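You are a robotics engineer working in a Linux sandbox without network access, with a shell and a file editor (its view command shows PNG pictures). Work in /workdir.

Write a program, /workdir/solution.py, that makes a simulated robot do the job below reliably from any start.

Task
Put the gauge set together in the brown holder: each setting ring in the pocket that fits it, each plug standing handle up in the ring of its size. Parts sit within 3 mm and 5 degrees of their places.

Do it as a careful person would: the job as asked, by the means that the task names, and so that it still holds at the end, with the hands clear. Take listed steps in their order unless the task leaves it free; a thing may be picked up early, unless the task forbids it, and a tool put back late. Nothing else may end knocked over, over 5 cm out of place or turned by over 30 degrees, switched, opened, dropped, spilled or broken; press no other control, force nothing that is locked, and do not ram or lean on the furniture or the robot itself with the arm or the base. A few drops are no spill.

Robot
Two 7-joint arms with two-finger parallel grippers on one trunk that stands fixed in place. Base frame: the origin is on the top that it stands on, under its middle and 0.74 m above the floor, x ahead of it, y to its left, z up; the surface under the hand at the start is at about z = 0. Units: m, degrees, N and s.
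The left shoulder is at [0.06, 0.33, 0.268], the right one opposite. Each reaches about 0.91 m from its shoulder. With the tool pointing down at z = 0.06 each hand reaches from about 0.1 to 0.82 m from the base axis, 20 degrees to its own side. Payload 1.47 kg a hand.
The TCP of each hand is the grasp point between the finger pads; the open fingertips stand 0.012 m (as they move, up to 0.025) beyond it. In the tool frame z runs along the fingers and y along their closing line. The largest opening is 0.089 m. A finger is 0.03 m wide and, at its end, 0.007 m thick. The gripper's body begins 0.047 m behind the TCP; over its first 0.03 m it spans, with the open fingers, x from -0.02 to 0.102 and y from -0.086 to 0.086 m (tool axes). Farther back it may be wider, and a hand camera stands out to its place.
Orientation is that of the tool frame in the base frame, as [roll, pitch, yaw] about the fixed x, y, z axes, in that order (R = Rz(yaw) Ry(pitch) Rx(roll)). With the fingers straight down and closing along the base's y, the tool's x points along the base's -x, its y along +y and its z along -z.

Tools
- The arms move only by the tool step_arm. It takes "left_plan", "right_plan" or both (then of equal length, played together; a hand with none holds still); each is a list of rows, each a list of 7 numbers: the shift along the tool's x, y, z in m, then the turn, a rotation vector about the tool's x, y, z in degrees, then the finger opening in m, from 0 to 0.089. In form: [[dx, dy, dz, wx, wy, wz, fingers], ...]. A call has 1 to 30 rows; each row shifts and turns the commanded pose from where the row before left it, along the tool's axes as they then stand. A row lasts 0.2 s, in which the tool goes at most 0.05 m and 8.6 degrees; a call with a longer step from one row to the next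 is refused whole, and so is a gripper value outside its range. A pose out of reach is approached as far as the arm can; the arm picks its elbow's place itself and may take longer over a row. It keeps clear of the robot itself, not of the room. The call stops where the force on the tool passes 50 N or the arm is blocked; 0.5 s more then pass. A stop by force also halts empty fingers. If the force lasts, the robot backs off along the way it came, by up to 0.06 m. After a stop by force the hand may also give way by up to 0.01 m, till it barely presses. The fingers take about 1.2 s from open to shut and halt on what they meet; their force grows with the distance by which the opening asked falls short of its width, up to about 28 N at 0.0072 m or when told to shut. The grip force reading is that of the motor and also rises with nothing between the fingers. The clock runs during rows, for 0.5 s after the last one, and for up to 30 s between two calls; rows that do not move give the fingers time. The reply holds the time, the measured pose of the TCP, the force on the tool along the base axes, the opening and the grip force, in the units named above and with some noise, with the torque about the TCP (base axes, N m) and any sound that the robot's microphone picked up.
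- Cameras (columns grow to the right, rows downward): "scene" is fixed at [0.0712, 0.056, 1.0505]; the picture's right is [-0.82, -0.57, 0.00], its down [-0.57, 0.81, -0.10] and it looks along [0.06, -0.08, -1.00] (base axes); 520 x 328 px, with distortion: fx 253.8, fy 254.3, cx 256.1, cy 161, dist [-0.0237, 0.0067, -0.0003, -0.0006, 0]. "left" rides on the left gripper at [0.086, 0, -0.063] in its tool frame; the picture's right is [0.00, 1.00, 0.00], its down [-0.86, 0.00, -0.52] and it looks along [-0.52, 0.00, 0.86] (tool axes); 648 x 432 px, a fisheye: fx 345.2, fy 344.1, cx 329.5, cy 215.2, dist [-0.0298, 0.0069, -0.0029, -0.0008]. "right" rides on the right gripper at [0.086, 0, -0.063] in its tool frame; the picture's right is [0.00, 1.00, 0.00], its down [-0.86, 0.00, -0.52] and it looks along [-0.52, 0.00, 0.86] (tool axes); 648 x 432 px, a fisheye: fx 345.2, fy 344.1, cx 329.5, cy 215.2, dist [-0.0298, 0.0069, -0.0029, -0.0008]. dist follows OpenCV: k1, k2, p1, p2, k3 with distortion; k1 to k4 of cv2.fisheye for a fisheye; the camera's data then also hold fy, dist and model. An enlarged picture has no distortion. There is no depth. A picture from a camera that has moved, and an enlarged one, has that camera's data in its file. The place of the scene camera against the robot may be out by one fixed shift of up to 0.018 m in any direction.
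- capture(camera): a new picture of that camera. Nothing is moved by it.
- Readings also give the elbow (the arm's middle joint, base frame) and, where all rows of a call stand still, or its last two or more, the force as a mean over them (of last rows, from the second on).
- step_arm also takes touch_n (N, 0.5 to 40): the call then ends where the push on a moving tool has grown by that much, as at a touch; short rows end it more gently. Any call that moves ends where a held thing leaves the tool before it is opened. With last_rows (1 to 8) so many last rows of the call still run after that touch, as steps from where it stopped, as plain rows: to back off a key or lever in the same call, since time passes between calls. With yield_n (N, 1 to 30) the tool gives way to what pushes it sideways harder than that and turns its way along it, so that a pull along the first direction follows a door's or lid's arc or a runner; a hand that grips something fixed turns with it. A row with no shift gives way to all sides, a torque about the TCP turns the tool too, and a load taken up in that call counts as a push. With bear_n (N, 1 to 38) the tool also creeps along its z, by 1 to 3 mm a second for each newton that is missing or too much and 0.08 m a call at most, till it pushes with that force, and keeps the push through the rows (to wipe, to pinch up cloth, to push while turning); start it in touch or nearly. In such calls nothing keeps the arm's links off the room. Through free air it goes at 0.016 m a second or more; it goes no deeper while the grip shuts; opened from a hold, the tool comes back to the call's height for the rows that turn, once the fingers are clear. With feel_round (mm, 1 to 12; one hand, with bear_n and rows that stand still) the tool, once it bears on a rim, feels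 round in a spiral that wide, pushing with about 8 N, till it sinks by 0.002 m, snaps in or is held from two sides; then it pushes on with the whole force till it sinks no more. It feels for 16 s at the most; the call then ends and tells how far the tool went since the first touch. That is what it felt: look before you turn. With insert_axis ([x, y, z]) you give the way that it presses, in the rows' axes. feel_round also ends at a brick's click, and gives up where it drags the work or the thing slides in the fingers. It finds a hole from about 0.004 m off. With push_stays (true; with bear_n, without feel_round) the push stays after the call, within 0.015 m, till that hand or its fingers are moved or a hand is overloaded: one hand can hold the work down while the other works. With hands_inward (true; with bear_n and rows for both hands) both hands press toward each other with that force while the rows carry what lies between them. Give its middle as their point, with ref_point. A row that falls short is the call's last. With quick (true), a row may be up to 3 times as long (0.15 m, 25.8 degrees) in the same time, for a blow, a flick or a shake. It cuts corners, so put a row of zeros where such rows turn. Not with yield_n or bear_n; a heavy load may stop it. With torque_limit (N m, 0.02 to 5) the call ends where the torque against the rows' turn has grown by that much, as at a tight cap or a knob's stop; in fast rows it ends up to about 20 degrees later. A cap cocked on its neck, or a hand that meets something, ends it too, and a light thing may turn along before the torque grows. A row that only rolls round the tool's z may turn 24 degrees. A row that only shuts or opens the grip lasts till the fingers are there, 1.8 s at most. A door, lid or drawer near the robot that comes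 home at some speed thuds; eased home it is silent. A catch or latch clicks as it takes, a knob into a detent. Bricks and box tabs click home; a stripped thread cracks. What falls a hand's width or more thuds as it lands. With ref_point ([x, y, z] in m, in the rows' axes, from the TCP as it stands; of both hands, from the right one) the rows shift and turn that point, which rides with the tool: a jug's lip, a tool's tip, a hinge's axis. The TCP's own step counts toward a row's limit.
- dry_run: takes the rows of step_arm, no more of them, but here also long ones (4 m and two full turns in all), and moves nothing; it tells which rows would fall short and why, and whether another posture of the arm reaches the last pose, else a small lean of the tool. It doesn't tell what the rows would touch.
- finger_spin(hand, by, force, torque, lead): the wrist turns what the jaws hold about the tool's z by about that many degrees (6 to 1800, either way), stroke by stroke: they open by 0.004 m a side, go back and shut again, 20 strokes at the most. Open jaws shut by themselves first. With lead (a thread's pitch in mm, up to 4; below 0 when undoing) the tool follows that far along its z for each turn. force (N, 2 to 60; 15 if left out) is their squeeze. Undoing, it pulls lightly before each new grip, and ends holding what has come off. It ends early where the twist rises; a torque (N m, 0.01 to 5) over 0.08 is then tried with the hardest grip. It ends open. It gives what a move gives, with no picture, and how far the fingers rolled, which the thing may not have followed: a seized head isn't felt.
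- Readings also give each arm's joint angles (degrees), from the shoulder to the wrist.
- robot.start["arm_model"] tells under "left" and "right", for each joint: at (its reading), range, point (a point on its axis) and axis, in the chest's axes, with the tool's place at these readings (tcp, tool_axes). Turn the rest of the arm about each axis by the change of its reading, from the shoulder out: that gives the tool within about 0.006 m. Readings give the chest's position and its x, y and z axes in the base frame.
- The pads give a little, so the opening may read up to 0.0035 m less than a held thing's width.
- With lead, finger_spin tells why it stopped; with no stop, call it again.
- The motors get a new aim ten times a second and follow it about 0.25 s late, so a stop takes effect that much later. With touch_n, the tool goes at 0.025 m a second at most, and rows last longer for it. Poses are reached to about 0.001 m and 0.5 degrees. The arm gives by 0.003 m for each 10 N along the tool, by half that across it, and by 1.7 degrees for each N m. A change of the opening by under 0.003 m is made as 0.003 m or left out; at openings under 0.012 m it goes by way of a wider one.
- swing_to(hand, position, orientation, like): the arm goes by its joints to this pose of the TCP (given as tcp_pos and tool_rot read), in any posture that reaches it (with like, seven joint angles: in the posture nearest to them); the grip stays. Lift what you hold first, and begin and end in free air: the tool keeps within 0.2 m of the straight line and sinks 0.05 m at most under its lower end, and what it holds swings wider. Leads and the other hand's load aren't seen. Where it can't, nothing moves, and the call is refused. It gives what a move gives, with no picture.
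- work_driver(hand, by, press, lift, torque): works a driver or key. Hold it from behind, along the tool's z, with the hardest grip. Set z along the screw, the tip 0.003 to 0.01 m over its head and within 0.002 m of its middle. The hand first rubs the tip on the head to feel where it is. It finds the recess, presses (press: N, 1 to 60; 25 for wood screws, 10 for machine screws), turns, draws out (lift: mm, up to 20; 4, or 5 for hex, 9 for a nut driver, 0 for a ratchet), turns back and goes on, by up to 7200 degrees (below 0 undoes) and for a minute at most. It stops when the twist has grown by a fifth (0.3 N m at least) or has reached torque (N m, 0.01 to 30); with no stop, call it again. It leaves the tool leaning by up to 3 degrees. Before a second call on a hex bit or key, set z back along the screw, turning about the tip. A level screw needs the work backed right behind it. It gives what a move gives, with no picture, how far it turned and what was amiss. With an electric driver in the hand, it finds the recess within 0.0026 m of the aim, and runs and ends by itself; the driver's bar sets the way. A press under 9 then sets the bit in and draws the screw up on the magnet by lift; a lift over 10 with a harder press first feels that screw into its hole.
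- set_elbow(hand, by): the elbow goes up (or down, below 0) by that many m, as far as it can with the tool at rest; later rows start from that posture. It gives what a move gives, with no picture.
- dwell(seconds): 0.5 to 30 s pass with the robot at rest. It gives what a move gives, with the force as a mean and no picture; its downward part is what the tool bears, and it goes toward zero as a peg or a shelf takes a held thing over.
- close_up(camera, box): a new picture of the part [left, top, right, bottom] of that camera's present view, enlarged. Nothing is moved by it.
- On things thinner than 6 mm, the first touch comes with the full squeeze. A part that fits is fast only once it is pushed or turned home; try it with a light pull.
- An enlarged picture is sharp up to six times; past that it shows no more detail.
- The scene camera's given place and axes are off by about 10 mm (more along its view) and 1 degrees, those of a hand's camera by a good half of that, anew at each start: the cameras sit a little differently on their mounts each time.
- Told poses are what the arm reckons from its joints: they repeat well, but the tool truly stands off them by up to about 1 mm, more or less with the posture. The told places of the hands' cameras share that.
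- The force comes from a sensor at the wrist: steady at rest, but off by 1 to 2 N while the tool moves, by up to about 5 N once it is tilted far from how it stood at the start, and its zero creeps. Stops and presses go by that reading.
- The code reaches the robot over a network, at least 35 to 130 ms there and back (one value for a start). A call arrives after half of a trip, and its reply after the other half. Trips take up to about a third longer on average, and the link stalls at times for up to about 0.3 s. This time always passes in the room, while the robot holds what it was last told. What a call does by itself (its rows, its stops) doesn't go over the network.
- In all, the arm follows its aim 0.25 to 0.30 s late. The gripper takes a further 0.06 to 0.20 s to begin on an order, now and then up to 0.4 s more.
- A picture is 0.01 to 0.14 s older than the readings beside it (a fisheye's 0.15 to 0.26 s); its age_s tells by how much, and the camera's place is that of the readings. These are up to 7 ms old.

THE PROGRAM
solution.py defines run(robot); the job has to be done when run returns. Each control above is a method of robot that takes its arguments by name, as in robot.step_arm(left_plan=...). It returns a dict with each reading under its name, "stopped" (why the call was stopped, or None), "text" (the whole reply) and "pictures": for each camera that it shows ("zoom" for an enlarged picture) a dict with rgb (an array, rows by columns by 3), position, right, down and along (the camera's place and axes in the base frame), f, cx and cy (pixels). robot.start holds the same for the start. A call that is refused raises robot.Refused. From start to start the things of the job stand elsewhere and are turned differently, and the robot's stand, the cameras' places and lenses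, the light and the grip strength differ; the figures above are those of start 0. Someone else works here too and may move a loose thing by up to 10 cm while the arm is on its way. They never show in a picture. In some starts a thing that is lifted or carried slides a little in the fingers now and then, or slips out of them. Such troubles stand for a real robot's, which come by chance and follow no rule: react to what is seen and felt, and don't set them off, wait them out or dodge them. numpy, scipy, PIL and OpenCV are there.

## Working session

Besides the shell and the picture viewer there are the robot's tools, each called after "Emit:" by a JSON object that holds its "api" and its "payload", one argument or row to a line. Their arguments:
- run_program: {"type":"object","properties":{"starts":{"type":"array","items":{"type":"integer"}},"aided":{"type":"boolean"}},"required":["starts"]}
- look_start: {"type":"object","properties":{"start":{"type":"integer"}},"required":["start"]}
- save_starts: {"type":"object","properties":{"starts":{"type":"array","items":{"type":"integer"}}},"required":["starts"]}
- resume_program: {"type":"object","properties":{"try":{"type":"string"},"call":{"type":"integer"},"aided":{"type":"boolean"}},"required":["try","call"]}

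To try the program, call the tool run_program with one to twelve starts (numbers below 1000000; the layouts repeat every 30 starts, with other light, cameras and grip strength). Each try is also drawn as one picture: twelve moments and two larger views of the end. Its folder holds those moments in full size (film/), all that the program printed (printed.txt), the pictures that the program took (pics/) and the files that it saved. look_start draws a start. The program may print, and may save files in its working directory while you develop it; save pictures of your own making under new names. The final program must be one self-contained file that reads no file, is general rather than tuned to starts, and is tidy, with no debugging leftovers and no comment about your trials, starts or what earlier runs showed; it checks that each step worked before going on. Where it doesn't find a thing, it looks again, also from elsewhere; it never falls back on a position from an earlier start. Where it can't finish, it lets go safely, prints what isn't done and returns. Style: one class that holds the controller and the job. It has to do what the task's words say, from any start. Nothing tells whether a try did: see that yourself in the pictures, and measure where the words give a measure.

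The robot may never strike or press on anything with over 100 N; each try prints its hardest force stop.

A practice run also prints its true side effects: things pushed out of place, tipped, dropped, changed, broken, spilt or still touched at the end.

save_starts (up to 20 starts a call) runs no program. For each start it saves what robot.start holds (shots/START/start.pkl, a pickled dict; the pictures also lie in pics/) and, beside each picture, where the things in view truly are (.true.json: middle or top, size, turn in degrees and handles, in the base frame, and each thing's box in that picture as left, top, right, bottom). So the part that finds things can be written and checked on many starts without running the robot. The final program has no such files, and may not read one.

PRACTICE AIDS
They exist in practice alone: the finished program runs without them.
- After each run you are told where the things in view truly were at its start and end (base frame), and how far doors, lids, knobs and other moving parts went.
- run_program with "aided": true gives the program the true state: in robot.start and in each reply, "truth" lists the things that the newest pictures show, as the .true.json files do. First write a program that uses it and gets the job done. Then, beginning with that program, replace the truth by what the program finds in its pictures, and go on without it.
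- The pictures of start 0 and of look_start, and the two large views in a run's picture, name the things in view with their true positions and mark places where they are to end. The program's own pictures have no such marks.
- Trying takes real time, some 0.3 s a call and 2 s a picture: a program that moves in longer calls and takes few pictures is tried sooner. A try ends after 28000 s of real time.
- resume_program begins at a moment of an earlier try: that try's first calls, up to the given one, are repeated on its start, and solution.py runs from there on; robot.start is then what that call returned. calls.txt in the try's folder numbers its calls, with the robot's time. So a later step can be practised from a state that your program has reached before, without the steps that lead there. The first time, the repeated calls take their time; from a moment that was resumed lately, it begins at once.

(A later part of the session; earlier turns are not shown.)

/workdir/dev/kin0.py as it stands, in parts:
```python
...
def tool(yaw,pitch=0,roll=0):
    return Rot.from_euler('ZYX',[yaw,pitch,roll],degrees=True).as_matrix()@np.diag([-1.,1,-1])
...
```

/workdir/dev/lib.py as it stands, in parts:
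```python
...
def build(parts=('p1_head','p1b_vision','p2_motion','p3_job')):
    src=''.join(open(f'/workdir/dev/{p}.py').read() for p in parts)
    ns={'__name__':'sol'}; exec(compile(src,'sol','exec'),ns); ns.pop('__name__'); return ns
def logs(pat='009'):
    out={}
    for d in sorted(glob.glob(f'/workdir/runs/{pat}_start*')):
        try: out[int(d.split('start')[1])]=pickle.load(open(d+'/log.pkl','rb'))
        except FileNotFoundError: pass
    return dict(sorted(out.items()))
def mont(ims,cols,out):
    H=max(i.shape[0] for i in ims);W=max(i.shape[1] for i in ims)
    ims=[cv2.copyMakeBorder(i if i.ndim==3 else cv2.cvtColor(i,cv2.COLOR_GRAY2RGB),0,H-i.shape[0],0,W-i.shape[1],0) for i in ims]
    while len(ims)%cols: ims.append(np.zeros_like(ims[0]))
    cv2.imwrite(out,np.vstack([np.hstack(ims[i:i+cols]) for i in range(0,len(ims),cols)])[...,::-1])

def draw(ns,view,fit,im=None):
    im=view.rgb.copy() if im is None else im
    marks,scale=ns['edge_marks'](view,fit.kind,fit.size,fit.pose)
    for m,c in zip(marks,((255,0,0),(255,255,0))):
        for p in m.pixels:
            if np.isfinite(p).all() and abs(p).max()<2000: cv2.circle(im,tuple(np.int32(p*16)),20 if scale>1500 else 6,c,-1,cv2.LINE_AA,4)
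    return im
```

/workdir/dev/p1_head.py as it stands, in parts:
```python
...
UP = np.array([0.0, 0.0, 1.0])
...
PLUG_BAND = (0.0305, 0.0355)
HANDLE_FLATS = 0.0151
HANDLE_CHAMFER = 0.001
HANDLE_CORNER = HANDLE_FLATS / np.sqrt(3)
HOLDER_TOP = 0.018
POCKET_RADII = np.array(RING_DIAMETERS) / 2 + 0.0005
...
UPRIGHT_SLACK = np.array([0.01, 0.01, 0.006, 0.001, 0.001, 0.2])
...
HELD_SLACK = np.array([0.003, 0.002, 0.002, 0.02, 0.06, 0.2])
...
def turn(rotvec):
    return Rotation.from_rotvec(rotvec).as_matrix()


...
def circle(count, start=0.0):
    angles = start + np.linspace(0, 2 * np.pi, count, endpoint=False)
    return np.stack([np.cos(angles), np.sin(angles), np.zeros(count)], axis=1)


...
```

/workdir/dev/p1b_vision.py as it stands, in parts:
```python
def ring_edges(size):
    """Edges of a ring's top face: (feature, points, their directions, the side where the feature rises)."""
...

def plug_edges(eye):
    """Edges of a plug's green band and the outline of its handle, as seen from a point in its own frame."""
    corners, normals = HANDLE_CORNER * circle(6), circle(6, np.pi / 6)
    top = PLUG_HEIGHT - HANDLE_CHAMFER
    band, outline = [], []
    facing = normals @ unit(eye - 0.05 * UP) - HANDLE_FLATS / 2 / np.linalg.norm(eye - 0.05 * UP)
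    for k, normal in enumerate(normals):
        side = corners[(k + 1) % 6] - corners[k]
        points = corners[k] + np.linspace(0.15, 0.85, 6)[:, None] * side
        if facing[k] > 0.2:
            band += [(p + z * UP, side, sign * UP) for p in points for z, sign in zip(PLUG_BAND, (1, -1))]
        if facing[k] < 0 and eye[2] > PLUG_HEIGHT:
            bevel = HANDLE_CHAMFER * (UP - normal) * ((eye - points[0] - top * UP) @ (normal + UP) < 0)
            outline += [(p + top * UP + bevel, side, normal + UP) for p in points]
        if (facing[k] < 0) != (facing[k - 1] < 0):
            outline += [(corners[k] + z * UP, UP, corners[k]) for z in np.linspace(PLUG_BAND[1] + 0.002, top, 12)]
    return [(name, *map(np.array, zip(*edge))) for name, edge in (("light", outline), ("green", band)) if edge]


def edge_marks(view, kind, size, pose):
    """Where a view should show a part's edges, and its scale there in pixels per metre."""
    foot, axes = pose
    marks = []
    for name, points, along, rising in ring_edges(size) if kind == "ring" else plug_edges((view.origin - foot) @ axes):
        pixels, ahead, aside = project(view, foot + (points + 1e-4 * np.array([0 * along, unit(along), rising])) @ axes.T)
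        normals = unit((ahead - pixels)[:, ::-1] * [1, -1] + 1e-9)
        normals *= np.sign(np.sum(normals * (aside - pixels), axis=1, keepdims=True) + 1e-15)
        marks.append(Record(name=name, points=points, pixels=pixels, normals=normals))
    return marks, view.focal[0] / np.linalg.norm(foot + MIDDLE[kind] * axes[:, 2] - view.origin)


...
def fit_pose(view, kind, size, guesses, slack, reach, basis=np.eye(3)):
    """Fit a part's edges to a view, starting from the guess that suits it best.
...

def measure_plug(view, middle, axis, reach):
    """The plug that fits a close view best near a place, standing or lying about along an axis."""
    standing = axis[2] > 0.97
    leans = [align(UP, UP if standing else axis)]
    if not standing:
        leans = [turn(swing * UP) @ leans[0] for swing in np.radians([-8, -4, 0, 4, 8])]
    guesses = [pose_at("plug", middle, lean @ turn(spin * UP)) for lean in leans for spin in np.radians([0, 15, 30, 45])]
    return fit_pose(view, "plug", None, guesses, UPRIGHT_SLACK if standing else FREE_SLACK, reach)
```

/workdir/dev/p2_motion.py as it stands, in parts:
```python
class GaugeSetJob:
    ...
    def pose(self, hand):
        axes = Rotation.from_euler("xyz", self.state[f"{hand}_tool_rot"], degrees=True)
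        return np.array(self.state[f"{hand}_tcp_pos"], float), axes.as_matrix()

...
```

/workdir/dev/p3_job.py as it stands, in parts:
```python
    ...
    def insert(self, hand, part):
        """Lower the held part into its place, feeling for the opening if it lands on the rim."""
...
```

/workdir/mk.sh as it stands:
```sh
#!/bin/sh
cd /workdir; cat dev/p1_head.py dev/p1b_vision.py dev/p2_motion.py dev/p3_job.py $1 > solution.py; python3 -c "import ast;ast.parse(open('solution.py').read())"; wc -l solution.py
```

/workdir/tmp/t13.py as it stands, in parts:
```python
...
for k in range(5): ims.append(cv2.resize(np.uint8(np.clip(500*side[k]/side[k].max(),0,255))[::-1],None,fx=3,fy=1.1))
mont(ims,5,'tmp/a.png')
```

```bash
cd /workdir; cut -c1-250 runs/010_start2/trace.txt | sed 's/the commanded pose.*//' | grep -v "measure_grip\|sight_seat\|evidence"
```

```text
 52   59.0  calibrate -> right [0.5, 3.4, -0.1] [0.01 0.26 0.66] [[276.2, 14.6], [276.2, -40.4], [276.2, -101.3], [276.3, -168.3], [276.4, -241.2]] 0.775 -0.710
100  112.3  calibrate -> left [4.1, -4.3, 4.3] [ 0.74  1.02 -0.07] [[275.1, 14.4], [275.1, -40.5], [274.9, -101.4], [274.9, -168.5], [276.4, -241.2]] 0.775 -0.710
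100  112.3  inspect ring 1.85 [257.7, 176.1, 18.0] [0. 0. 1.]
108  143.7    measure ring3 q0.73 sh[0.98 0.92] at [257.0, 176.1, -0.0] tilt 0.0 err [-0.0, 0.1, -0.0] true tilt 0 size [0.05, 0.05]
108  143.7  inspect ring 1.74 [486.4, -53.4, 18.0] [0. 0. 1.]
117  155.7    measure ring1 q0.80 sh[0.98 0.96] at [486.1, -53.6, -0.0] tilt 0.0 err [2.1, 0.4, -0.0] true tilt 0 size [0.038, 0.038]
117  155.7  inspect ring 1.73 [436.4, 65.9, 18.0] [0. 0. 1.]
125  164.0    measure ring2 q0.78 sh[1.   0.96] at [438.2, 66.4, 0.0] tilt 0.0 err [1.2, 0.4, 0.0] true tilt 0 size [0.044, 0.044]
125  164.0  inspect ring 1.70 [339.2, 202.1, 18.0] [0. 0. 1.]
134  174.7    measure ring0 q0.77 sh[1. 1.] at [339.6, 202.8, -0.0] tilt 0.0 err [-0.4, -0.2, -0.0] true tilt 0 size [0.032, 0.032]
134  174.7  inspect ring 1.57 [161.1, 221.5, 18.0] [0. 0. 1.]
142  183.4    measure ring4 q0.75 sh[1.   0.92] at [160.7, 222.7, -0.0] tilt 0.0 err [0.7, 0.7, -0.0] true tilt 0 size [0.056, 0.056]
142  183.4  inspect plug 1.62 [403.3, -123.3, 54.0] [0. 0. 1.]
151  195.4    measure plugNone q0.73 sh[0.64 1.  ] at [417.0, -124.4, 8.8] tilt 0.0 err [9.0, -0.4, 8.8] true tilt 0 size [0.02, 0.02]
151  195.4  inspect plug 1.60 [288.7, -573.8, 54.0] [0. 0. 1.]
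159  201.4    measure plugNone q0.78 sh[1. 1.] at [294.4, -584.3, 2.3] tilt 0.0 err [3.4, -0.3, 2.3] true tilt 0 size [0.025, 0.025]
159  201.4  inspect plug 1.56 [429.4, -341.4, 54.0] [0. 0. 1.]
167  207.2    measure plugNone q0.97 sh[1. 1.] at [423.6, -343.3, 6.8] tilt 0.0 err [0.6, -1.3, -1.2] true tilt 0 size [0.017, 0.016]
167  207.2  inspect plug 1.47 [511.0, -464.0, 54.0] [0. 0. 1.]
175  214.2    measure plugNone q0.95 sh[1. 1.] at [507.4, -462.6, 5.8] tilt 0.0 err [-1.6, -1.6, -2.2] true tilt 0 size [0.017, 0.014]
175  214.2  inspect plug 1.40 [452.9, -384.2, 54.0] [0. 0. 1.]
183  219.6    measure plugNone q0.81 sh[0.98 0.97] at [448.2, -382.5, 4.8] tilt 0.0 err [-1.8, -2.6, -3.2] true tilt 0 size [0.016, 0.014]
183  219.6  assemble the 8 mm ring
190  227.5    measure ring0 q0.75 sh[1. 1.] at [339.8, 202.8, -0.0] tilt 0.0 err [-0.2, -0.2, -0.0] true tilt 0 size [0.032, 0.032]
192  232.6    step_arm left {'touch_n': 4} [339.9, 202.3, 32.2] F [-0.1, 0.4, -0.8] w 0.0539 None [] 
193  232.6    measure ring0 q0.06 sh[0.12 0.  ] at [344.4, 211.0, 0.0] tilt 0.0 err [-67.6, -6.0, 0.0] true tilt 0 size [0.032, 0.032]
193  232.6    !! it is no longer where it was
193  232.6  recover 
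195  234.9  assemble the 8 mm ring
195  234.9    search [0.33981039 0.20279598 0.01799953]
200  239.5      inspect ring 1.69 [410.8, 216.8, 18.0] [0. 0. 1.]
206  244.8        measure ring0 q0.80 sh[1. 1.] at [411.4, 216.4, -0.0] tilt 0.0 err [-0.6, -0.6, -0.0] true tilt 0 size [0.032, 0.032]
212  251.8    measure ring0 q0.78 sh[1. 1.] at [411.8, 216.6, 0.0] tilt 0.0 err [-0.2, -0.4, 0.0] true tilt 0 size [0.032, 0.032]
214  256.9    step_arm left {'touch_n': 4} [411.8, 216.4, 32.0] F [-0.1, 0.4, -0.6] w 0.0539 None [] 
215  256.9    measure ring0 q0.77 sh[0.94 0.71] at [414.1, 211.8, 4.3] tilt 1.8 err [2.3, -5.4, 4.3] true tilt 0 size [0.032, 0.032]
217  260.3    pick -> left cost 0.3 direct True q [ 12.   5.   7. 149.  -1.  26. -40.] w 0.0315 grip [0.2, 0.1, 32.4]
221  265.4    carry -> q [ 31. -10.  25. 145.   7.  42. -40.]
226  270.1    step_arm left {'touch_n': 3} [275.1, 13.8, 55.8] F [-0.5, 0.4, -0.7] w 0.0315 stopped in row 5 (left hand): the force on the tool changed by as much as was asked; 
227  283.1    step_arm left {'feel_round': 4} [274.1, 9.0, 47.1] F [-0.2, 0.7, 0.2] w 0.0311 stopped in row 5 (left hand): it sank and bears again, or is held from two sides; 
227  283.1    insert -> foot 14.3
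232  287.9    is_seated -> True ring0 q0.77 sh[1. 1.] at [274.6, 15.2, 11.8] tilt 1.6 err [-0.3, 1.0, -0.2] true tilt 0 size [0.032, 0.032] off [-0.5, 0.8, -0.2]
232  287.9  assemble the 12 mm ring
238  294.1    measure ring1 q0.75 sh[1. 1.] at [484.2, -54.3, -0.0] tilt 0.0 err [0.2, -0.3, -0.0] true tilt 0 size [0.038, 0.038]
240  299.4    step_arm left {'touch_n': 4} [484.4, -54.2, 31.8] F [-0.5, 0.3, -0.7] w 0.0598 None [] 
241  299.4    measure ring1 q0.64 sh[0.92 1.  ] at [484.7, -54.4, -0.0] tilt 0.0 err [0.7, -0.4, -0.0] true tilt 0 size [0.038, 0.038]
242  301.4    pick -> left cost 0.4 direct True q [ 38.  35.   5. 103.  -4.  43. -30.] w 0.0371 grip [0.4, -0.3, 31.8]
246  306.1    carry -> q [ 44.   0.  16. 134.  -0.  46. -30.]
251  311.6    step_arm left {'touch_n': 3} [274.3, -40.6, 49.7] F [-0.2, 0.5, -2.0] w 0.0371 stopped in row 8 (left hand): the force on the tool changed by as much as was asked; 
252  329.4    step_arm left {'feel_round': 4} [274.2, -40.6, 43.7] F [-1.3, -0.9, 2.9] w 0.0371 None [] 
252  329.4    insert -> foot 11.0
257  335.1    is_seated -> True ring1 q0.79 sh[1. 1.] at [274.5, -39.1, 10.9] tilt 2.4 err [-0.4, 1.6, -1.1] true tilt 0 size [0.038, 0.038] off [-0.6, 1.4, -1.1]
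257  335.1  assemble the 16 mm ring
263  341.0    measure ring2 q0.74 sh[1. 1.] at [436.5, 66.0, -0.0] tilt 0.0 err [-0.5, 0.0, -0.0] true tilt 0 size [0.044, 0.044]
265  346.2    step_arm left {'touch_n': 4} [436.5, 66.1, 31.6] F [0.1, 0.6, -0.7] w 0.0661 None [] 
266  346.2    measure ring2 q0.65 sh[0.94 1.  ] at [437.0, 65.8, -0.0] tilt 0.0 err [-0.0, -0.2, -0.0] true tilt 0 size [0.044, 0.044]
267  348.8    pick -> left cost 0.2 direct True q [ 26.  18.   9. 131.  -5.  32. -21.] w 0.0437 grip [0.5, -0.3, 31.6]
271  353.6    carry -> q [ 39.  11.  25. 123.  -6.  48. -22.]
276  359.8    step_arm left {'touch_n': 3} [274.9, -100.7, 43.9] F [-0.3, 0.5, -2.7] w 0.0437 stopped in row 11 (left hand): the force on the tool changed by as much as was asked; 
276  359.8    insert -> foot 11.1
281  364.7    is_seated -> True ring2 q0.79 sh[1. 1.] at [275.4, -100.0, 10.8] tilt 1.9 err [0.4, 1.7, -1.2] true tilt 0 size [0.044, 0.044] off [0.5, 1.5, -1.2]
281  364.7  assemble the 20 mm ring
288  374.4    measure ring3 q0.88 sh[1. 1.] at [258.9, 176.8, 0.0] tilt 0.0 err [1.9, 0.8, 0.0] true tilt 0 size [0.05, 0.05]
290  379.4    step_arm right {'touch_n': 4} [258.9, 176.6, 30.2] F [0.3, 0.2, 0.0] w 0.0721 None [] 
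291  379.4    measure ring3 q0.73 sh[0.98 1.  ] at [258.8, 176.8, 0.0] tilt 0.0 err [1.8, 0.8, 0.0] true tilt 0 size [0.05, 0.05]
292  382.0    pick -> right cost 0.7 direct True q [ 62.  30.   7. 111.  -5.  39. -18.] w 0.0497 grip [0.3, -0.1, 30.2]
296  387.7    carry -> q [ 44. -33.  -8. 164.  -6.  48. -33.]
301  393.7    step_arm right {'touch_n': 3} [275.3, -168.7, 42.8] F [0.0, 0.0, -2.5] w 0.0497 stopped in row 11 (right hand): the force on the tool changed by as much as was asked; 
301  393.7    insert -> foot 11.5
306  398.3    is_seated -> True ring3 q0.82 sh[1. 1.] at [276.6, -169.0, 11.4] tilt 0.3 err [1.6, 0.0, -0.6] true tilt 0 size [0.05, 0.05] off [1.7, -0.4, -0.6]
306  398.3  assemble the 25 mm ring
309  401.3    REFUSED swing_to it found no way there; nothing moved [0.161 0.223 0.169] [ 80.  20.  -1. 100.   0.  59.  95.]
311  403.5    REFUSED swing_to it found no way there; nothing moved [0.161 0.223 0.169] [ 80.  20.  -1. 100.   0.  59.  95.]
313  407.0    REFUSED swing_to it found no way there; nothing moved [0.161 0.223 0.169] [ 80.  20.  -1. 100.   0.  59.  95.]
314  407.0    REFUSED swing_to it found no way there; nothing moved [0.161 0.223 0.169] [ 79.  20.   1. 100.  -0.  59. 110.]
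316  408.1    REFUSED swing_to it found no way there; nothing moved [0.161 0.223 0.169] [ 79.  20.   1. 100.  -0.  59. 110.]
318  409.4    REFUSED swing_to it found no way there; nothing moved [0.161 0.223 0.169] [ 79.  20.   1. 100.  -0.  59. 110.]
319  409.4    REFUSED swing_to it found no way there; nothing moved [0.161 0.223 0.169] [ 78.  20.   2. 100.  -1.  59. 125.]
321  410.5    REFUSED swing_to it found no way there; nothing moved [0.161 0.223 0.169] [ 78.  20.   2. 100.  -1.  59. 125.]
323  411.7    REFUSED swing_to it found no way there; nothing moved [0.161 0.223 0.169] [ 78.  20.   2. 100.  -1.  59. 125.]
324  411.7    REFUSED swing_to it found no way there; nothing moved [0.161 0.223 0.169] [ 76.  20.   4. 100.  -2.  59.  -9.]
326  412.8    REFUSED swing_to it found no way there; nothing moved [0.161 0.223 0.169] [ 76.  20.   4. 100.  -2.  59.  -9.]
328  416.4    REFUSED swing_to it found no way there; nothing moved [0.161 0.223 0.169] [ 76.  20.   4. 100.  -2.  59.  -9.]
329  416.4    REFUSED swing_to it found no way there; nothing moved [0.161 0.223 0.169] [111.  25. -36. 100.  16.  61. 129.]
331  417.5    REFUSED swing_to it found no way there; nothing moved [0.161 0.223 0.169] [111.  25. -36. 100.  16.  61. 129.]
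333  421.1    REFUSED swing_to it found no way there; nothing moved [0.161 0.223 0.169] [111.  25. -36. 100.  16.  61. 129.]
335  424.6    REFUSED swing_to it found no way there; nothing moved [0.161 0.223 0.169] [   0.  -38.   28.  156. -160.  -59.  -77.]
337  426.3    REFUSED swing_to it found no way there; nothing moved [0.161 0.223 0.169] [   0.  -38.   28.  156. -160.  -59.  -77.]
339  431.9    REFUSED swing_to it found no way there; nothing moved [0.161 0.223 0.169] [   0.  -38.   28.  156. -160.  -59.  -77.]
343  440.5    measure ring4 q0.78 sh[1. 1.] at [161.3, 221.4, -0.0] tilt 0.0 err [1.3, -0.6, -0.0] true tilt 0 size [0.056, 0.056]
345  445.8    step_arm left {'touch_n': 4} [162.1, 221.3, 28.9] F [-0.3, 0.6, -1.1] w 0.078 None [] 
346  445.8    measure ring4 q0.69 sh[0.98 1.  ] at [161.1, 221.7, -0.0] tilt 0.0 err [1.1, -0.3, -0.0] true tilt 0 size [0.056, 0.056]
348  449.4    pick -> left cost 4.0 direct True q [ 102.   -9.  -46.  164.  163.  -23. -124.] w 0.0553 grip [0.0, 0.0, 29.1]
353  453.2    REFUSED swing_to it found no way there; nothing moved [ 0.276 -0.241  0.169] [ 70.  30.  -1.  86.   0.  64. -36.]
355  455.4    REFUSED swing_to it found no way there; nothing moved [ 0.276 -0.241  0.169] [ 70.  30.  -1.  86.   0.  64. -36.]
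356  455.4    REFUSED swing_to it found no way there; nothing moved [0.53  0.102 0.388] [ 26.  -6.   0. 103.   0.  64. -36.]
357  455.4    REFUSED swing_to it found no way there; nothing moved [ 0.276 -0.241  0.169] [ 70.  30.  -1.  86.   0.  64. -36.]
358  455.4    REFUSED swing_to it found no way there; nothing moved [ 0.276 -0.241  0.169] [ 70.  30.  -1.  86.   0.  64. -21.]
360  456.7    REFUSED swing_to it found no way there; nothing moved [ 0.276 -0.241  0.169] [ 70.  30.  -1.  86.   0.  64. -21.]
361  456.7    REFUSED swing_to it found no way there; nothing moved [0.53  0.102 0.388] [ 26.  -6.   0. 103.   0.  64. -21.]
362  456.7    REFUSED swing_to it found no way there; nothing moved [ 0.276 -0.241  0.169] [ 70.  30.  -1.  86.   0.  64. -21.]
363  456.7    REFUSED swing_to it found no way there; nothing moved [ 0.276 -0.241  0.169] [70. 30. -1. 86.  1. 64. -6.]
365  458.0    REFUSED swing_to it found no way there; nothing moved [ 0.276 -0.241  0.169] [70. 30. -1. 86.  1. 64. -6.]
366  458.0    REFUSED swing_to it found no way there; nothing moved [0.53  0.101 0.388] [ 26.  -6.   0. 103.   1.  64.  -6.]
367  458.0    REFUSED swing_to it found no way there; nothing moved [ 0.276 -0.241  0.169] [70. 30. -1. 86.  1. 64. -6.]
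368  458.0    REFUSED swing_to it found no way there; nothing moved [ 0.276 -0.241  0.169] [ 96.  35. -35.  85.  21.  67. 132.]
370  459.3    REFUSED swing_to it found no way there; nothing moved [ 0.276 -0.241  0.169] [ 96.  35. -35.  85.  21.  67. 132.]
371  459.3    REFUSED swing_to it found no way there; nothing moved [0.493 0.043 0.394] [ 26.  -6.   0. 103.  21.  67. 132.]
372  459.3    REFUSED swing_to it found no way there; nothing moved [ 0.276 -0.241  0.169] [ 96.  35. -35.  85.  21.  67. 132.]
373  459.3    REFUSED swing_to it found no way there; nothing moved [ 0.276 -0.241  0.169] [ 95.  35. -35.  85.  21.  67. 147.]
375  460.6    REFUSED swing_to it found no way there; nothing moved [ 0.276 -0.241  0.169] [ 95.  35. -35.  85.  21.  67. 147.]
376  460.6    REFUSED swing_to it found no way there; nothing moved [0.493 0.043 0.394] [ 26.  -6.   0. 103.  21.  67. 147.]
377  460.6    REFUSED swing_to it found no way there; nothing moved [ 0.276 -0.241  0.169] [ 95.  35. -35.  85.  21.  67. 147.]
378  460.6    REFUSED swing_to it found no way there; nothing moved [ 0.276 -0.241  0.169] [111.  47. -62.  83.  42.  75. 151.]
380  461.9    REFUSED swing_to it found no way there; nothing moved [ 0.276 -0.241  0.169] [111.  47. -62.  83.  42.  75. 151.]
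381  461.9    REFUSED swing_to it found no way there; nothing moved [ 0.436 -0.015  0.42 ] [ 26.  -6.   0. 103.  42.  75. 151.]
382  461.9    REFUSED swing_to it found no way there; nothing moved [ 0.276 -0.241  0.169] [111.  47. -62.  83.  42.  75. 151.]
382  461.9    !! the hand found no way to its place
382  461.9  recover 
382  461.9    set_down left
383  461.9      REFUSED swing_to it found no way there; nothing moved [0.4   0.05  0.159] [  41.   -1.   -1.  130.   -0.   51. -110.]
385  463.6      REFUSED swing_to it found no way there; nothing moved [0.4   0.05  0.159] [  41.   -1.   -1.  130.   -0.   51. -110.]
386  463.6      REFUSED swing_to it found no way there; nothing moved [0.571 0.084 0.428] [  26.   -6.    0.  103.   -0.   51. -110.]
387  463.6      REFUSED swing_to it found no way there; nothing moved [0.4   0.05  0.159] [  41.   -1.   -1.  130.   -0.   51. -110.]
388  463.6      REFUSED swing_to it found no way there; nothing moved [0.4   0.05  0.159] [ 38.  -1.   1. 130.   0.  51. -96.]
390  464.9      REFUSED swing_to it found no way there; nothing moved [0.4   0.05  0.159] [ 38.  -1.   1. 130.   0.  51. -96.]
391  464.9      REFUSED swing_to it found no way there; nothing moved [0.571 0.083 0.428] [ 26.  -6.   0. 103.   0.  51. -96.]
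392  464.9      REFUSED swing_to it found no way there; nothing moved [0.4   0.05  0.159] [ 38.  -1.   1. 130.   0.  51. -96.]
393  464.9      REFUSED swing_to it found no way there; nothing moved [0.4   0.05  0.159] [  44.   -1.   -4.  130.   -0.   51. -125.]
395  466.2      REFUSED swing_to it found no way there; nothing moved [0.4   0.05  0.159] [  44.   -1.   -4.  130.   -0.   51. -125.]
396  466.2      REFUSED swing_to it found no way there; nothing moved [0.571 0.084 0.428] [  26.   -6.    0.  103.   -0.   51. -125.]
397  466.2      REFUSED swing_to it found no way there; nothing moved [0.4   0.05  0.159] [  44.   -1.   -4.  130.   -0.   51. -125.]
398  466.2      REFUSED swing_to it found no way there; nothing moved [0.4   0.05  0.159] [ 35.  -1.   4. 130.   0.  51. -81.]
400  467.5      REFUSED swing_to it found no way there; nothing moved [0.4   0.05  0.159] [ 35.  -1.   4. 130.   0.  51. -81.]
401  467.5      REFUSED swing_to it found no way there; nothing moved [0.571 0.083 0.428] [ 26.  -6.   0. 103.   0.  51. -81.]
402  467.5      REFUSED swing_to it found no way there; nothing moved [0.4   0.05  0.159] [ 35.  -1.   4. 130.   0.  51. -81.]
403  467.5      REFUSED swing_to it found no way there; nothing moved [0.4   0.05  0.159] [ 32.  -1.   7. 130.   0.  51. -66.]
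405  468.8      REFUSED swing_to it found no way there; nothing moved [0.4   0.05  0.159] [ 32.  -1.   7. 130.   0.  51. -66.]
406  468.8      REFUSED swing_to it found no way there; nothing moved [0.571 0.083 0.428] [ 26.  -6.   0. 103.   0.  51. -66.]
407  468.8      REFUSED swing_to it found no way there; nothing moved [0.4   0.05  0.159] [ 32.  -1.   7. 130.   0.  51. -66.]
408  468.8      REFUSED swing_to it found no way there; nothing moved [0.4   0.05  0.159] [ 31.  -1.   9. 130.   0.  51. -51.]
410  470.1      REFUSED swing_to it found no way there; nothing moved [0.4   0.05  0.159] [ 31.  -1.   9. 130.   0.  51. -51.]
411  470.1      REFUSED swing_to it found no way there; nothing moved [0.571 0.083 0.428] [ 26.  -6.   0. 103.   0.  51. -51.]
412  470.1      REFUSED swing_to it found no way there; nothing moved [0.4   0.05  0.159] [ 31.  -1.   9. 130.   0.  51. -51.]
412  470.1      !! the hand found no way to its place
412  470.1    !! the hand found no way to its place
412  470.1  real 374.03573751449585 cpu 63.296002825
```

```bash
cd /workdir; python3 - <<'E'
import sys; sys.path.insert(0,'dev')
from lib import *
ns=build(); L=logs('010')
v=[v for v in L[0]['views'] if v.n in (367,727,760,786,867,369,729,762,788,869,360,720,754,779,860)]
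print([ (x.n,x.rgb.shape) for x in v])
print(v[0].truth[:3])
v=sorted(v,key=lambda x:[360,720,754,779,860,367,727,760,786,867,369,729,762,788,869].index(x.n))
mont([cv2.resize(draw(ns,x,x.fit),(390,390)) for x in v],5,'tmp/a.png')
E
```

```text
[(360, (648, 648, 3)), (367, (648, 648, 3)), (369, (648, 648, 3)), (720, (648, 648, 3)), (727, (648, 648, 3)), (729, (648, 648, 3)), (754, (648, 648, 3)), (760, (648, 648, 3)), (762, (648, 648, 3)), (779, (648, 648, 3)), (786, (648, 648, 3)), (788, (648, 648, 3)), (860, (648, 648, 3)), (867, (648, 648, 3)), (869, (648, 648, 3))]
[{'name': 'setting ring', 'centre': [0.225, 0.015, 0.021], 'size': [0.032, 0.032, 0.018], 'yaw': -50.0, 'tilt': 0, 'foot_top_z': [0.012, 0.03]}, {'name': 'setting plug', 'centre': [0.332, -0.352, 0.043], 'size': [0.016, 0.014, 0.07], 'yaw': -93.0, 'tilt': 0, 'foot_top_z': [0.008, 0.078]}, {'name': 'setting ring', 'centre': [0.226, -0.041, 0.021], 'size': [0.038, 0.038, 0.018], 'yaw': 160.0, 'tilt': 0, 'foot_top_z': [0.012, 0.03]}]
```

View /workdir/tmp/a.png

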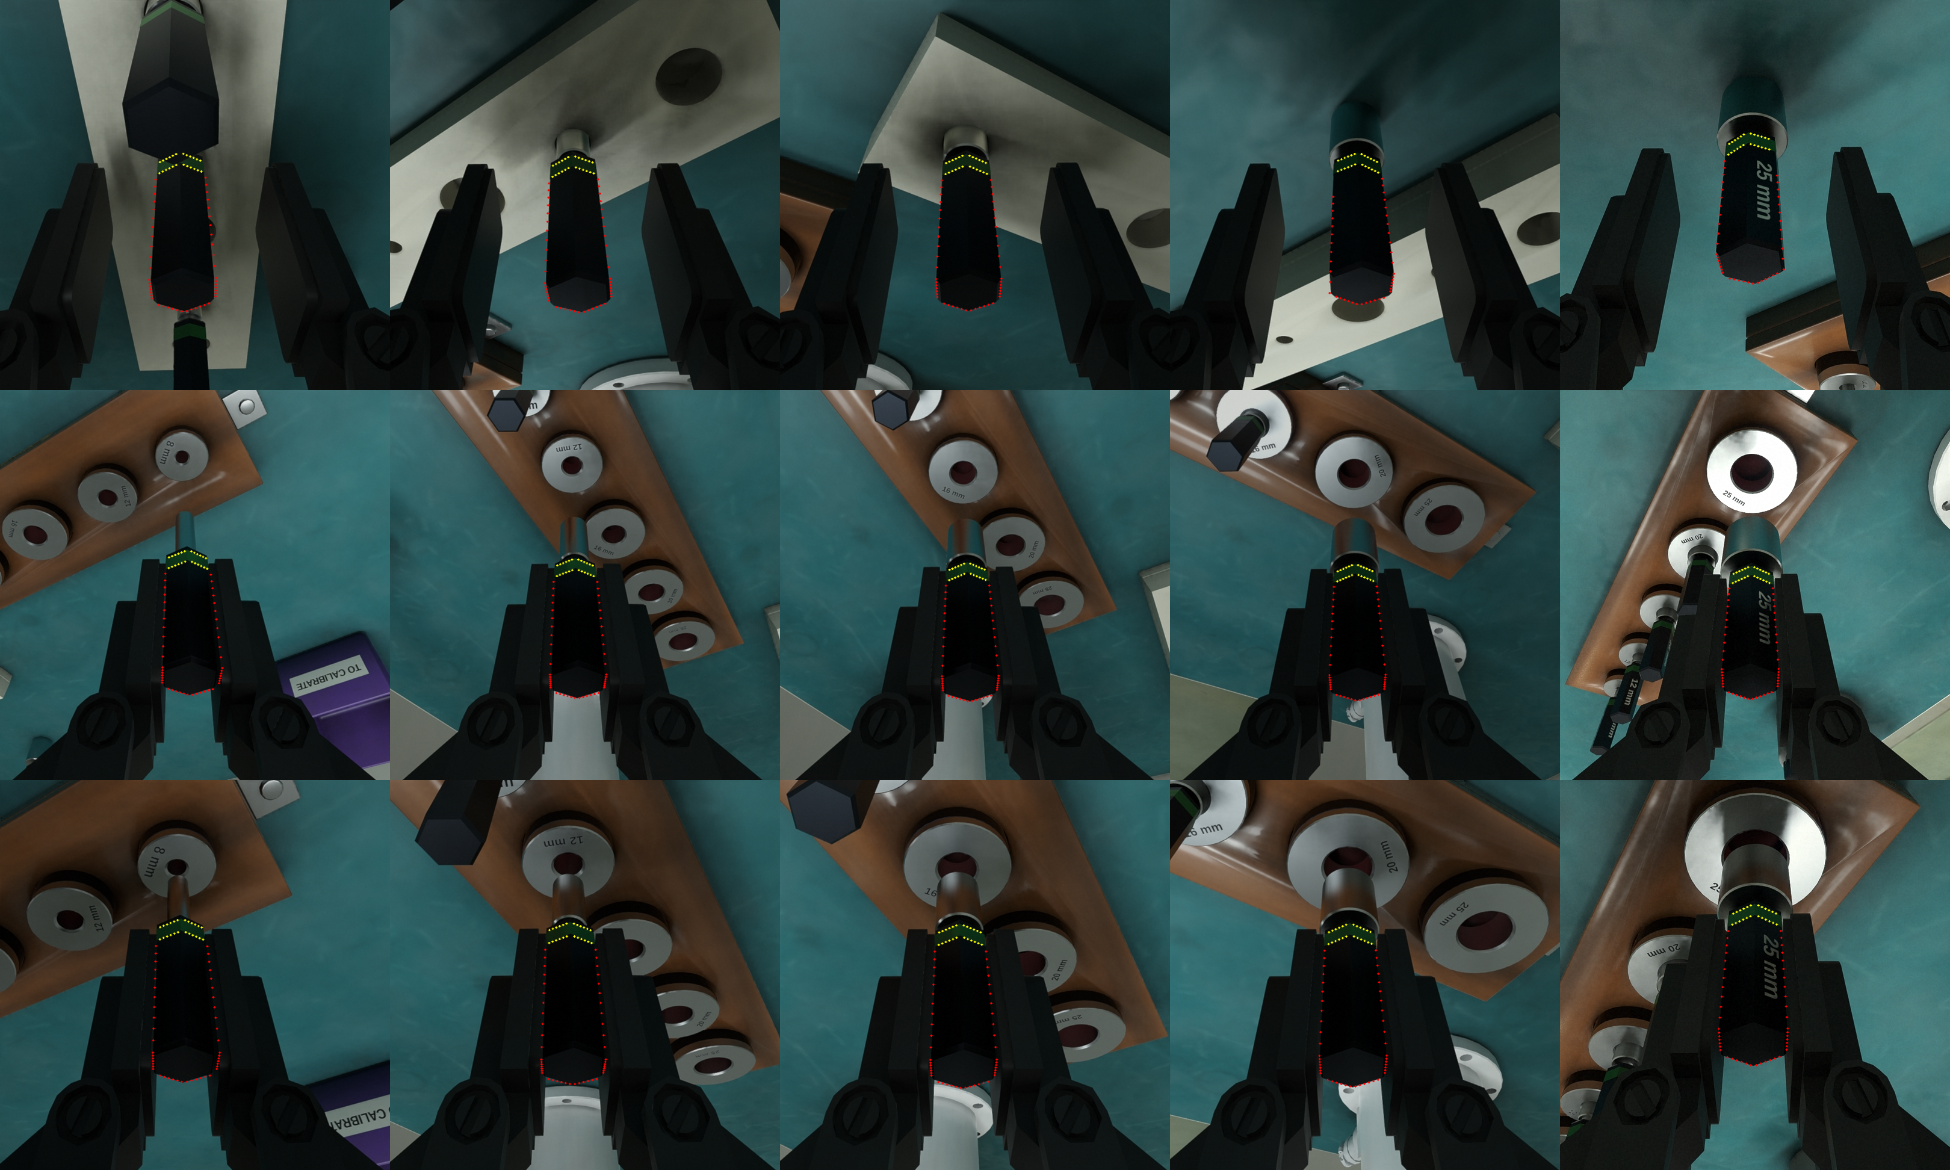

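```bash
cd /workdir; python3 - <<'E'
import re
p='dev/p1_head.py'; s=open(p).read()
s=s.replace("HANDLE_FLATS = 0.0151\n","HANDLE_FLATS = (0.0140, 0.0144, 0.0149, 0.0154, 0.0160)\n").replace("HANDLE_CORNER = HANDLE_FLATS / np.sqrt(3)\n","")
open(p,'w').write(s)
p='dev/p1b_vision.py'; s=open(p).read()
s=s.replace("def plug_edges(eye):","def plug_edges(size, eye):").replace("HANDLE_CORNER * circle(6)","HANDLE_FLATS[size] / np.sqrt(3) * circle(6)").replace("HANDLE_FLATS / 2 /","HANDLE_FLATS[size] / 2 /")
s=s.replace("    for name, points, along, rising in ring_edges(size) if kind == \"ring\" else plug_edges((view.origin - foot) @ axes):\n","    edges = ring_edges(size) if kind == \"ring\" else plug_edges(size, (view.origin - foot) @ axes)\n    for name, points, along, rising in edges:\n")
s=s.replace("def measure_plug(view, middle, axis, reach):","def measure_plug(view, middle, axis, size, reach):").replace('fit_pose(view, "plug", None,','fit_pose(view, "plug", size,')
open(p,'w').write(s)
E
cat > tmp/t16.py <<'E'
import sys; sys.path.insert(0,'dev')
from lib import *
ns=build(); L=logs('010'); globals().update(ns)
def tsize(t):
    a,b=t['size'][:2]
    return {(0.016,0.014):0,(0.017,0.014):1,(0.017,0.016):2,(0.02,0.02):3,(0.025,0.025):4}[(a,b)]
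V=[]
for s,l in L.items():
  for v in l['views']:
    f=getattr(v,'fit',None)
    if f is None or f.kind!='plug' or f.quality<0.6 or len(f.shares)<2: continue
    c=f.pose[0]+0.035*f.pose[1][:,2]
    T=[t for t in v.truth if 'plug' in t['name']]
    t=min(T,key=lambda t:np.linalg.norm(c-t['centre']))
    if np.linalg.norm(c-t['centre'])>0.015 or t['tilt']>0: continue
    V.append((tsize(t),s,v,t,f))
for size,s,v,t,f in sorted(V,key=lambda x:(x[0],x[1],x[2].n)):
    held=v.width<0.02
    g=fit_pose(v,'plug',size,[(np.array(t['centre'])-0.035*UP,turn(sp*UP)) for sp in np.radians([0,15,30,45])],HELD_SLACK if held else UPRIGHT_SLACK,0.005,v.tool[1] if held else np.eye(3))
    e=g.pose[0]+0.035*g.pose[1][:,2]-t['centre']
    print(size,s,v.n,v.hand,'held' if held else '    ','d%.0f'%(1000*np.linalg.norm(v.origin-t['centre'])),'q%.2f->%.2f'%(f.quality,g.quality),'err',np.round(e*1000,1),'cam',np.round(e@v.axes*1000,1),'tilt',np.round(np.degrees(g.pose[1][:,2]@v.tool[1])[:2],1) if held else '',np.round(g.x[6:],1))
E
python3 tmp/t16.py
```

```text
0 0 167 right      d207 q0.82->0.96 err [-0.5 -0.9 -0.6] cam [ 0.9 -0.1  0.8] tilt  [-0.5  0.1]
0 0 175 right      d201 q0.63->0.78 err [ 1.7 -1.4  1.8] cam [-0.7 -0.  -2.7] tilt  [ 0.3 -0.1]
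0 0 183 right      d204 q0.81->0.96 err [ 2.  -1.7 -0.4] cam [0.8 1.3 2.1] tilt  [-0.3  0.1]
0 0 357 right      d141 q0.89->0.98 err [ 1.  -1.7 -0.7] cam [1.2 1.  1.5] tilt  [-0.5  0.2]
0 0 360 right      d112 q0.75->0.86 err [ 0.9 -2.1 -0.5] cam [1.1 1.5 1.5] tilt  [-0.6  0.2]
0 0 367 right held d113 q0.84->0.85 err [ 2.3 -0.7  0.8] cam [0.6 2.4 0.5] tilt [1.5 0.4] [-0.2  0.7]
0 0 377 right      d149 q0.88->0.98 err [ 2.2 -0.7 -0.4] cam [0.4 1.6 1.7] tilt  [-0.1  0.5]
0 0 497 right      d203 q0.88->0.78 err [ 2.  -1.9 -0.5] cam [-0.2  1.4  2.4] tilt  [0.8 0.4]
0 0 503 right      d136 q0.89->0.97 err [ 1.9 -1.  -0.9] cam [0.2 1.4 1.9] tilt  [-0.6  0.5]
0 0 506 right      d111 q0.82->0.96 err [ 2.2 -1.1 -0.4] cam [0.3 1.9 1.6] tilt  [-0.6  0.9]
0 0 513 right held d111 q0.82->0.89 err [ 2.9 -1.1 -0.4] cam [0.5 2.4 1.9] tilt [0.4 0.3] [0.1 0.6]
0 0 531 right      d147 q0.87->0.97 err [ 2.2 -1.3 -0.6] cam [-0.1  1.7  2. ] tilt  [-0.6  0.6]
0 0 542 right      d194 q0.82->0.80 err [ 2.7 -0.7 -0.5] cam [0.3 1.4 2.4] tilt  [0.7 0.4]
0 0 548 right      d136 q0.89->0.98 err [ 2.1 -1.2 -0.7] cam [-0.2  1.7  1.8] tilt  [-0.1  0.5]
0 0 551 right      d111 q0.85->0.96 err [ 2.3 -0.9 -0.4] cam [0.1 2.  1.6] tilt  [-0.   0.8]
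0 0 568 right      d149 q0.85->0.98 err [ 2.6 -1.2 -0.4] cam [0.3 2.1 2. ] tilt  [-0.5  0.6]
0 0 614 right      d201 q0.88->0.98 err [-0.2 -1.3 -0.5] cam [1.2 0.  0.8] tilt  [-0.3  0.6]
0 0 620 right      d139 q0.84->0.92 err [ 1.5 -1.5 -0.5] cam [1.6 0.9 1.2] tilt  [-0.6  0.5]
0 0 623 right      d113 q0.67->0.72 err [ 1.3 -1.6 -0.3] cam [1.4 1.1 1.1] tilt  [-0.   0.6]
0 0 630 right held d114 q0.64->0.87 err [ 1.8 -2.1 -1.6] cam [1.8 0.9 2.5] tilt [-3.5  0. ] [1.3 0.1]
0 0 640 right      d153 q0.73->0.77 err [ 1.3 -1.9 -0.1] cam [1.4 1.3 1.3] tilt  [-0.1  0.6]
0 0 685 right      d199 q0.87->0.98 err [ 0.  -0.1 -0.2] cam [ 0.  -0.2  0.1] tilt  [-0.2  0.4]
0 0 691 right      d139 q0.84->0.95 err [ 0.4 -1.3 -0.9] cam [ 1.4 -0.2  0.9] tilt  [0.3 0.4]
0 0 694 right      d114 q0.84->0.90 err [ 0.5 -1.1 -0.5] cam [ 1.2 -0.1  0.6] tilt  [0.1 0.7]
0 0 701 right held d115 q0.66->0.92 err [-0.1 -0.8 -1.7] cam [ 0.6 -0.5  1.8] tilt [-3.8  0.1] [ 1.3 -0. ]
0 0 711 right      d149 q0.85->0.98 err [ 0.2 -0.6 -0.3] cam [ 0.6 -0.1  0.3] tilt  [-0.4  0.4]
0 2 183 right      d211 q0.81->0.96 err [ 1.  -0.4 -0.6] cam [ 0.9 -0.8  0. ] tilt  [-0.6  0.1]
1 0 207 right      d200 q0.78->0.86 err [ 0.  -0.9 -0.4] cam [ 0.8 -0.1  0.4] tilt  [0.6 0.3]
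1 0 717 right      d143 q0.95->0.98 err [ 0.9 -0.2 -0.5] cam [-0.4 -1.  -0. ] tilt  [-0.2  0.1]
1 0 720 right      d116 q0.94->0.99 err [ 0.7 -0.2 -0.4] cam [-0.3 -0.8 -0.1] tilt  [-0.5  0.3]
1 0 727 right held d117 q0.81->0.93 err [ 0.2 -1.1 -1.6] cam [ 0.7 -0.1  1.8] tilt [-3.3 -0.1] [1.1 0.2]
1 0 745 right      d149 q0.94->0.95 err [ 0.8 -0.6 -0.1] cam [1.  0.1 0.2] tilt  [-0.7  0.4]
1 2 175 right      d212 q0.95->0.95 err [ 0.3 -0.1 -0.4] cam [ 0.2 -0.4  0.1] tilt  [-0.7  0.1]
2 0 191 right      d204 q0.97->0.97 err [ 0.2 -1.9 -0.2] cam [1.6 0.5 0.9] tilt  [-0.3  0.3]
2 0 751 right      d143 q0.99->0.99 err [ 0.2 -0.1 -0.4] cam [ 0.1 -0.4  0.3] tilt  [-0.5  0.1]
2 0 754 right      d118 q0.98->0.97 err [ 0.3 -0.3 -0.3] cam [ 0.4 -0.3  0.1] tilt  [-0.6  0.4]
2 0 760 right held d117 q0.92->0.95 err [ 0.5 -1.  -1.4] cam [ 0.9 -0.2  1.6] tilt [-2.4 -0.1] [0.9 0.4]
2 0 770 right      d150 q0.95->0.94 err [ 1.  -1.4  0.1] cam [1.6 0.6 0.3] tilt  [-0.7  0.3]
2 2 167 right      d216 q0.97->0.95 err [ 1.2 -0.9 -0.6] cam [ 1.4 -0.7  0.2] tilt  [-0.6  0.1]
3 0 215 right      d207 q0.84->0.90 err [ 0.3 -1.4 -0.7] cam [ 1.3 -0.1  0.9] tilt  [-0.5  0.7]
3 0 776 right      d151 q0.86->0.88 err [ 1.1 -0.1  0.4] cam [-0.6 -0.6 -0.8] tilt  [-0.1  0.2]
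3 0 779 right      d120 q0.84->0.98 err [ 0.6  0.1 -0.5] cam [-0.5 -0.6  0.2] tilt  [-0.4  0.4]
3 0 786 right held d119 q0.92->0.96 err [ 0.2 -1.  -0.4] cam [1.  0.1 0.5] tilt [-2.3 -0.2] [0.5 0.5]
3 0 796 right      d151 q0.94->0.98 err [-0.3 -0.2 -0.4] cam [-0.   0.   0.5] tilt  [-0.5  0.2]
3 2 151 right      d214 q0.73->0.72 err [ 3.  -0.5  2.6] cam [ 0.5  0.  -3.9] tilt  [ 0.  -0.1]
4 0 199 right      d208 q0.79->0.95 err [ 0.5 -1.6 -0.6] cam [1.2 0.3 1.3] tilt  [-0.4  0.6]
4 0 802 right      d151 q0.84->0.98 err [ 0.6 -0.3 -0.5] cam [ 0.1 -0.9  0. ] tilt  [-0.4  0.4]
4 0 805 right      d121 q0.77->0.93 err [ 0.6 -0.2 -0.4] cam [-0.  -0.7 -0. ] tilt  [-0.3  0.7]
4 0 845 right held d120 q0.73->0.91 err [ 0.1 -0.8 -1. ] cam [ 0.8 -0.2  1. ] tilt [-1.8 -0.2] [0.3 0.3]
4 0 857 left      d161 q0.90->0.97 err [0.  0.2 0.5] cam [-0.2  0.3 -0.4] tilt  [-0.2  0.3]
4 0 860 left      d130 q0.90->0.95 err [-0.3  0.4  0.8] cam [-0.1  0.8 -0.4] tilt  [0.1 0.6]
4 0 867 left held d129 q0.94->0.97 err [ 0.3  0.4 -0.3] cam [-0.5  0.   0.3] tilt [-1.4 -0.3] [0.2 0.2]
4 0 876 left      d162 q0.74->0.86 err [1.  0.3 0.5] cam [-1.1  0.1 -0.5] tilt  [-0.4 -0.1]
4 2 159 right      d216 q0.78->0.95 err [ 0.2 -0.5 -0.3] cam [ 0.5 -0.3  0.1] tilt  [-0.6  0.2]
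```

```bash
cd /workdir; sed -n '/^215/,/^232/p' runs/010_start2/trace.txt | cut -c1-220; cat > tmp/t17.py <<'E'
import sys; sys.path.insert(0,'dev')
from lib import *
ns=build(); L=logs('010')
V=[v for v in L[2]['views'] if v.n in (212,215,222,224,232,241,266)]+[v for v in L[0]['views'] if v.n in (116,132,229,315,340)]
mont([cv2.resize(draw(ns,x,x.fit),(480,480)) for x in V],4,'tmp/a.png'); print([v.n for v in V])
E
python3 tmp/t17.py
```

```text
215  256.9    measure ring0 q0.77 sh[0.94 0.71] at [414.1, 211.8, 4.3] tilt 1.8 err [2.3, -5.4, 4.3] true tilt 0 size [0.032, 0.032]
217  260.3    pick -> left cost 0.3 direct True q [ 12.   5.   7. 149.  -1.  26. -40.] w 0.0315 grip [0.2, 0.1, 32.4]
221  265.4    carry -> q [ 31. -10.  25. 145.   7.  42. -40.]
222  265.4    measure_grip -> ring0 q0.63 sh[0.9  0.46] at [275.0, 15.1, 94.8] tilt 1.0 err [-0.1, -4.7, 4.8] true tilt 2 size [0.032, 0.032] grip [-0.6, -0.2, 32.3] axis [ 0.8 -0.1]
222  265.4    sight_seat -> [-0.0, 0.8, 0.0]
224  267.3    measure_grip -> ring0 q0.56 sh[0.73 0.92] at [274.9, 16.1, 27.0] tilt 0.4 err [-0.0, -4.9, 4.0] true tilt 1 size [0.032, 0.032] grip [-1.2, -0.2, 32.8] axis [ 0.6 -0.2]
226  270.1    step_arm left {'touch_n': 3} [275.1, 13.8, 55.8] F [-0.5, 0.4, -0.7] w 0.0315 stopped in row 5 (left hand): the force on the tool changed by as much as was asked; the commanded pose now lies on the row's li
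227  283.1    step_arm left {'feel_round': 4} [274.1, 9.0, 47.1] F [-0.2, 0.7, 0.2] w 0.0311 stopped in row 5 (left hand): it sank and bears again, or is held from two sides; the commanded pose is now the measured one []
227  283.1    insert -> foot 14.3
232  287.9    is_seated -> True ring0 q0.77 sh[1. 1.] at [274.6, 15.2, 11.8] tilt 1.6 err [-0.3, 1.0, -0.2] true tilt 0 size [0.032, 0.032] off [-0.5, 0.8, -0.2]
[212, 215, 222, 224, 232, 241, 266, 116, 132, 229, 315, 340]
```

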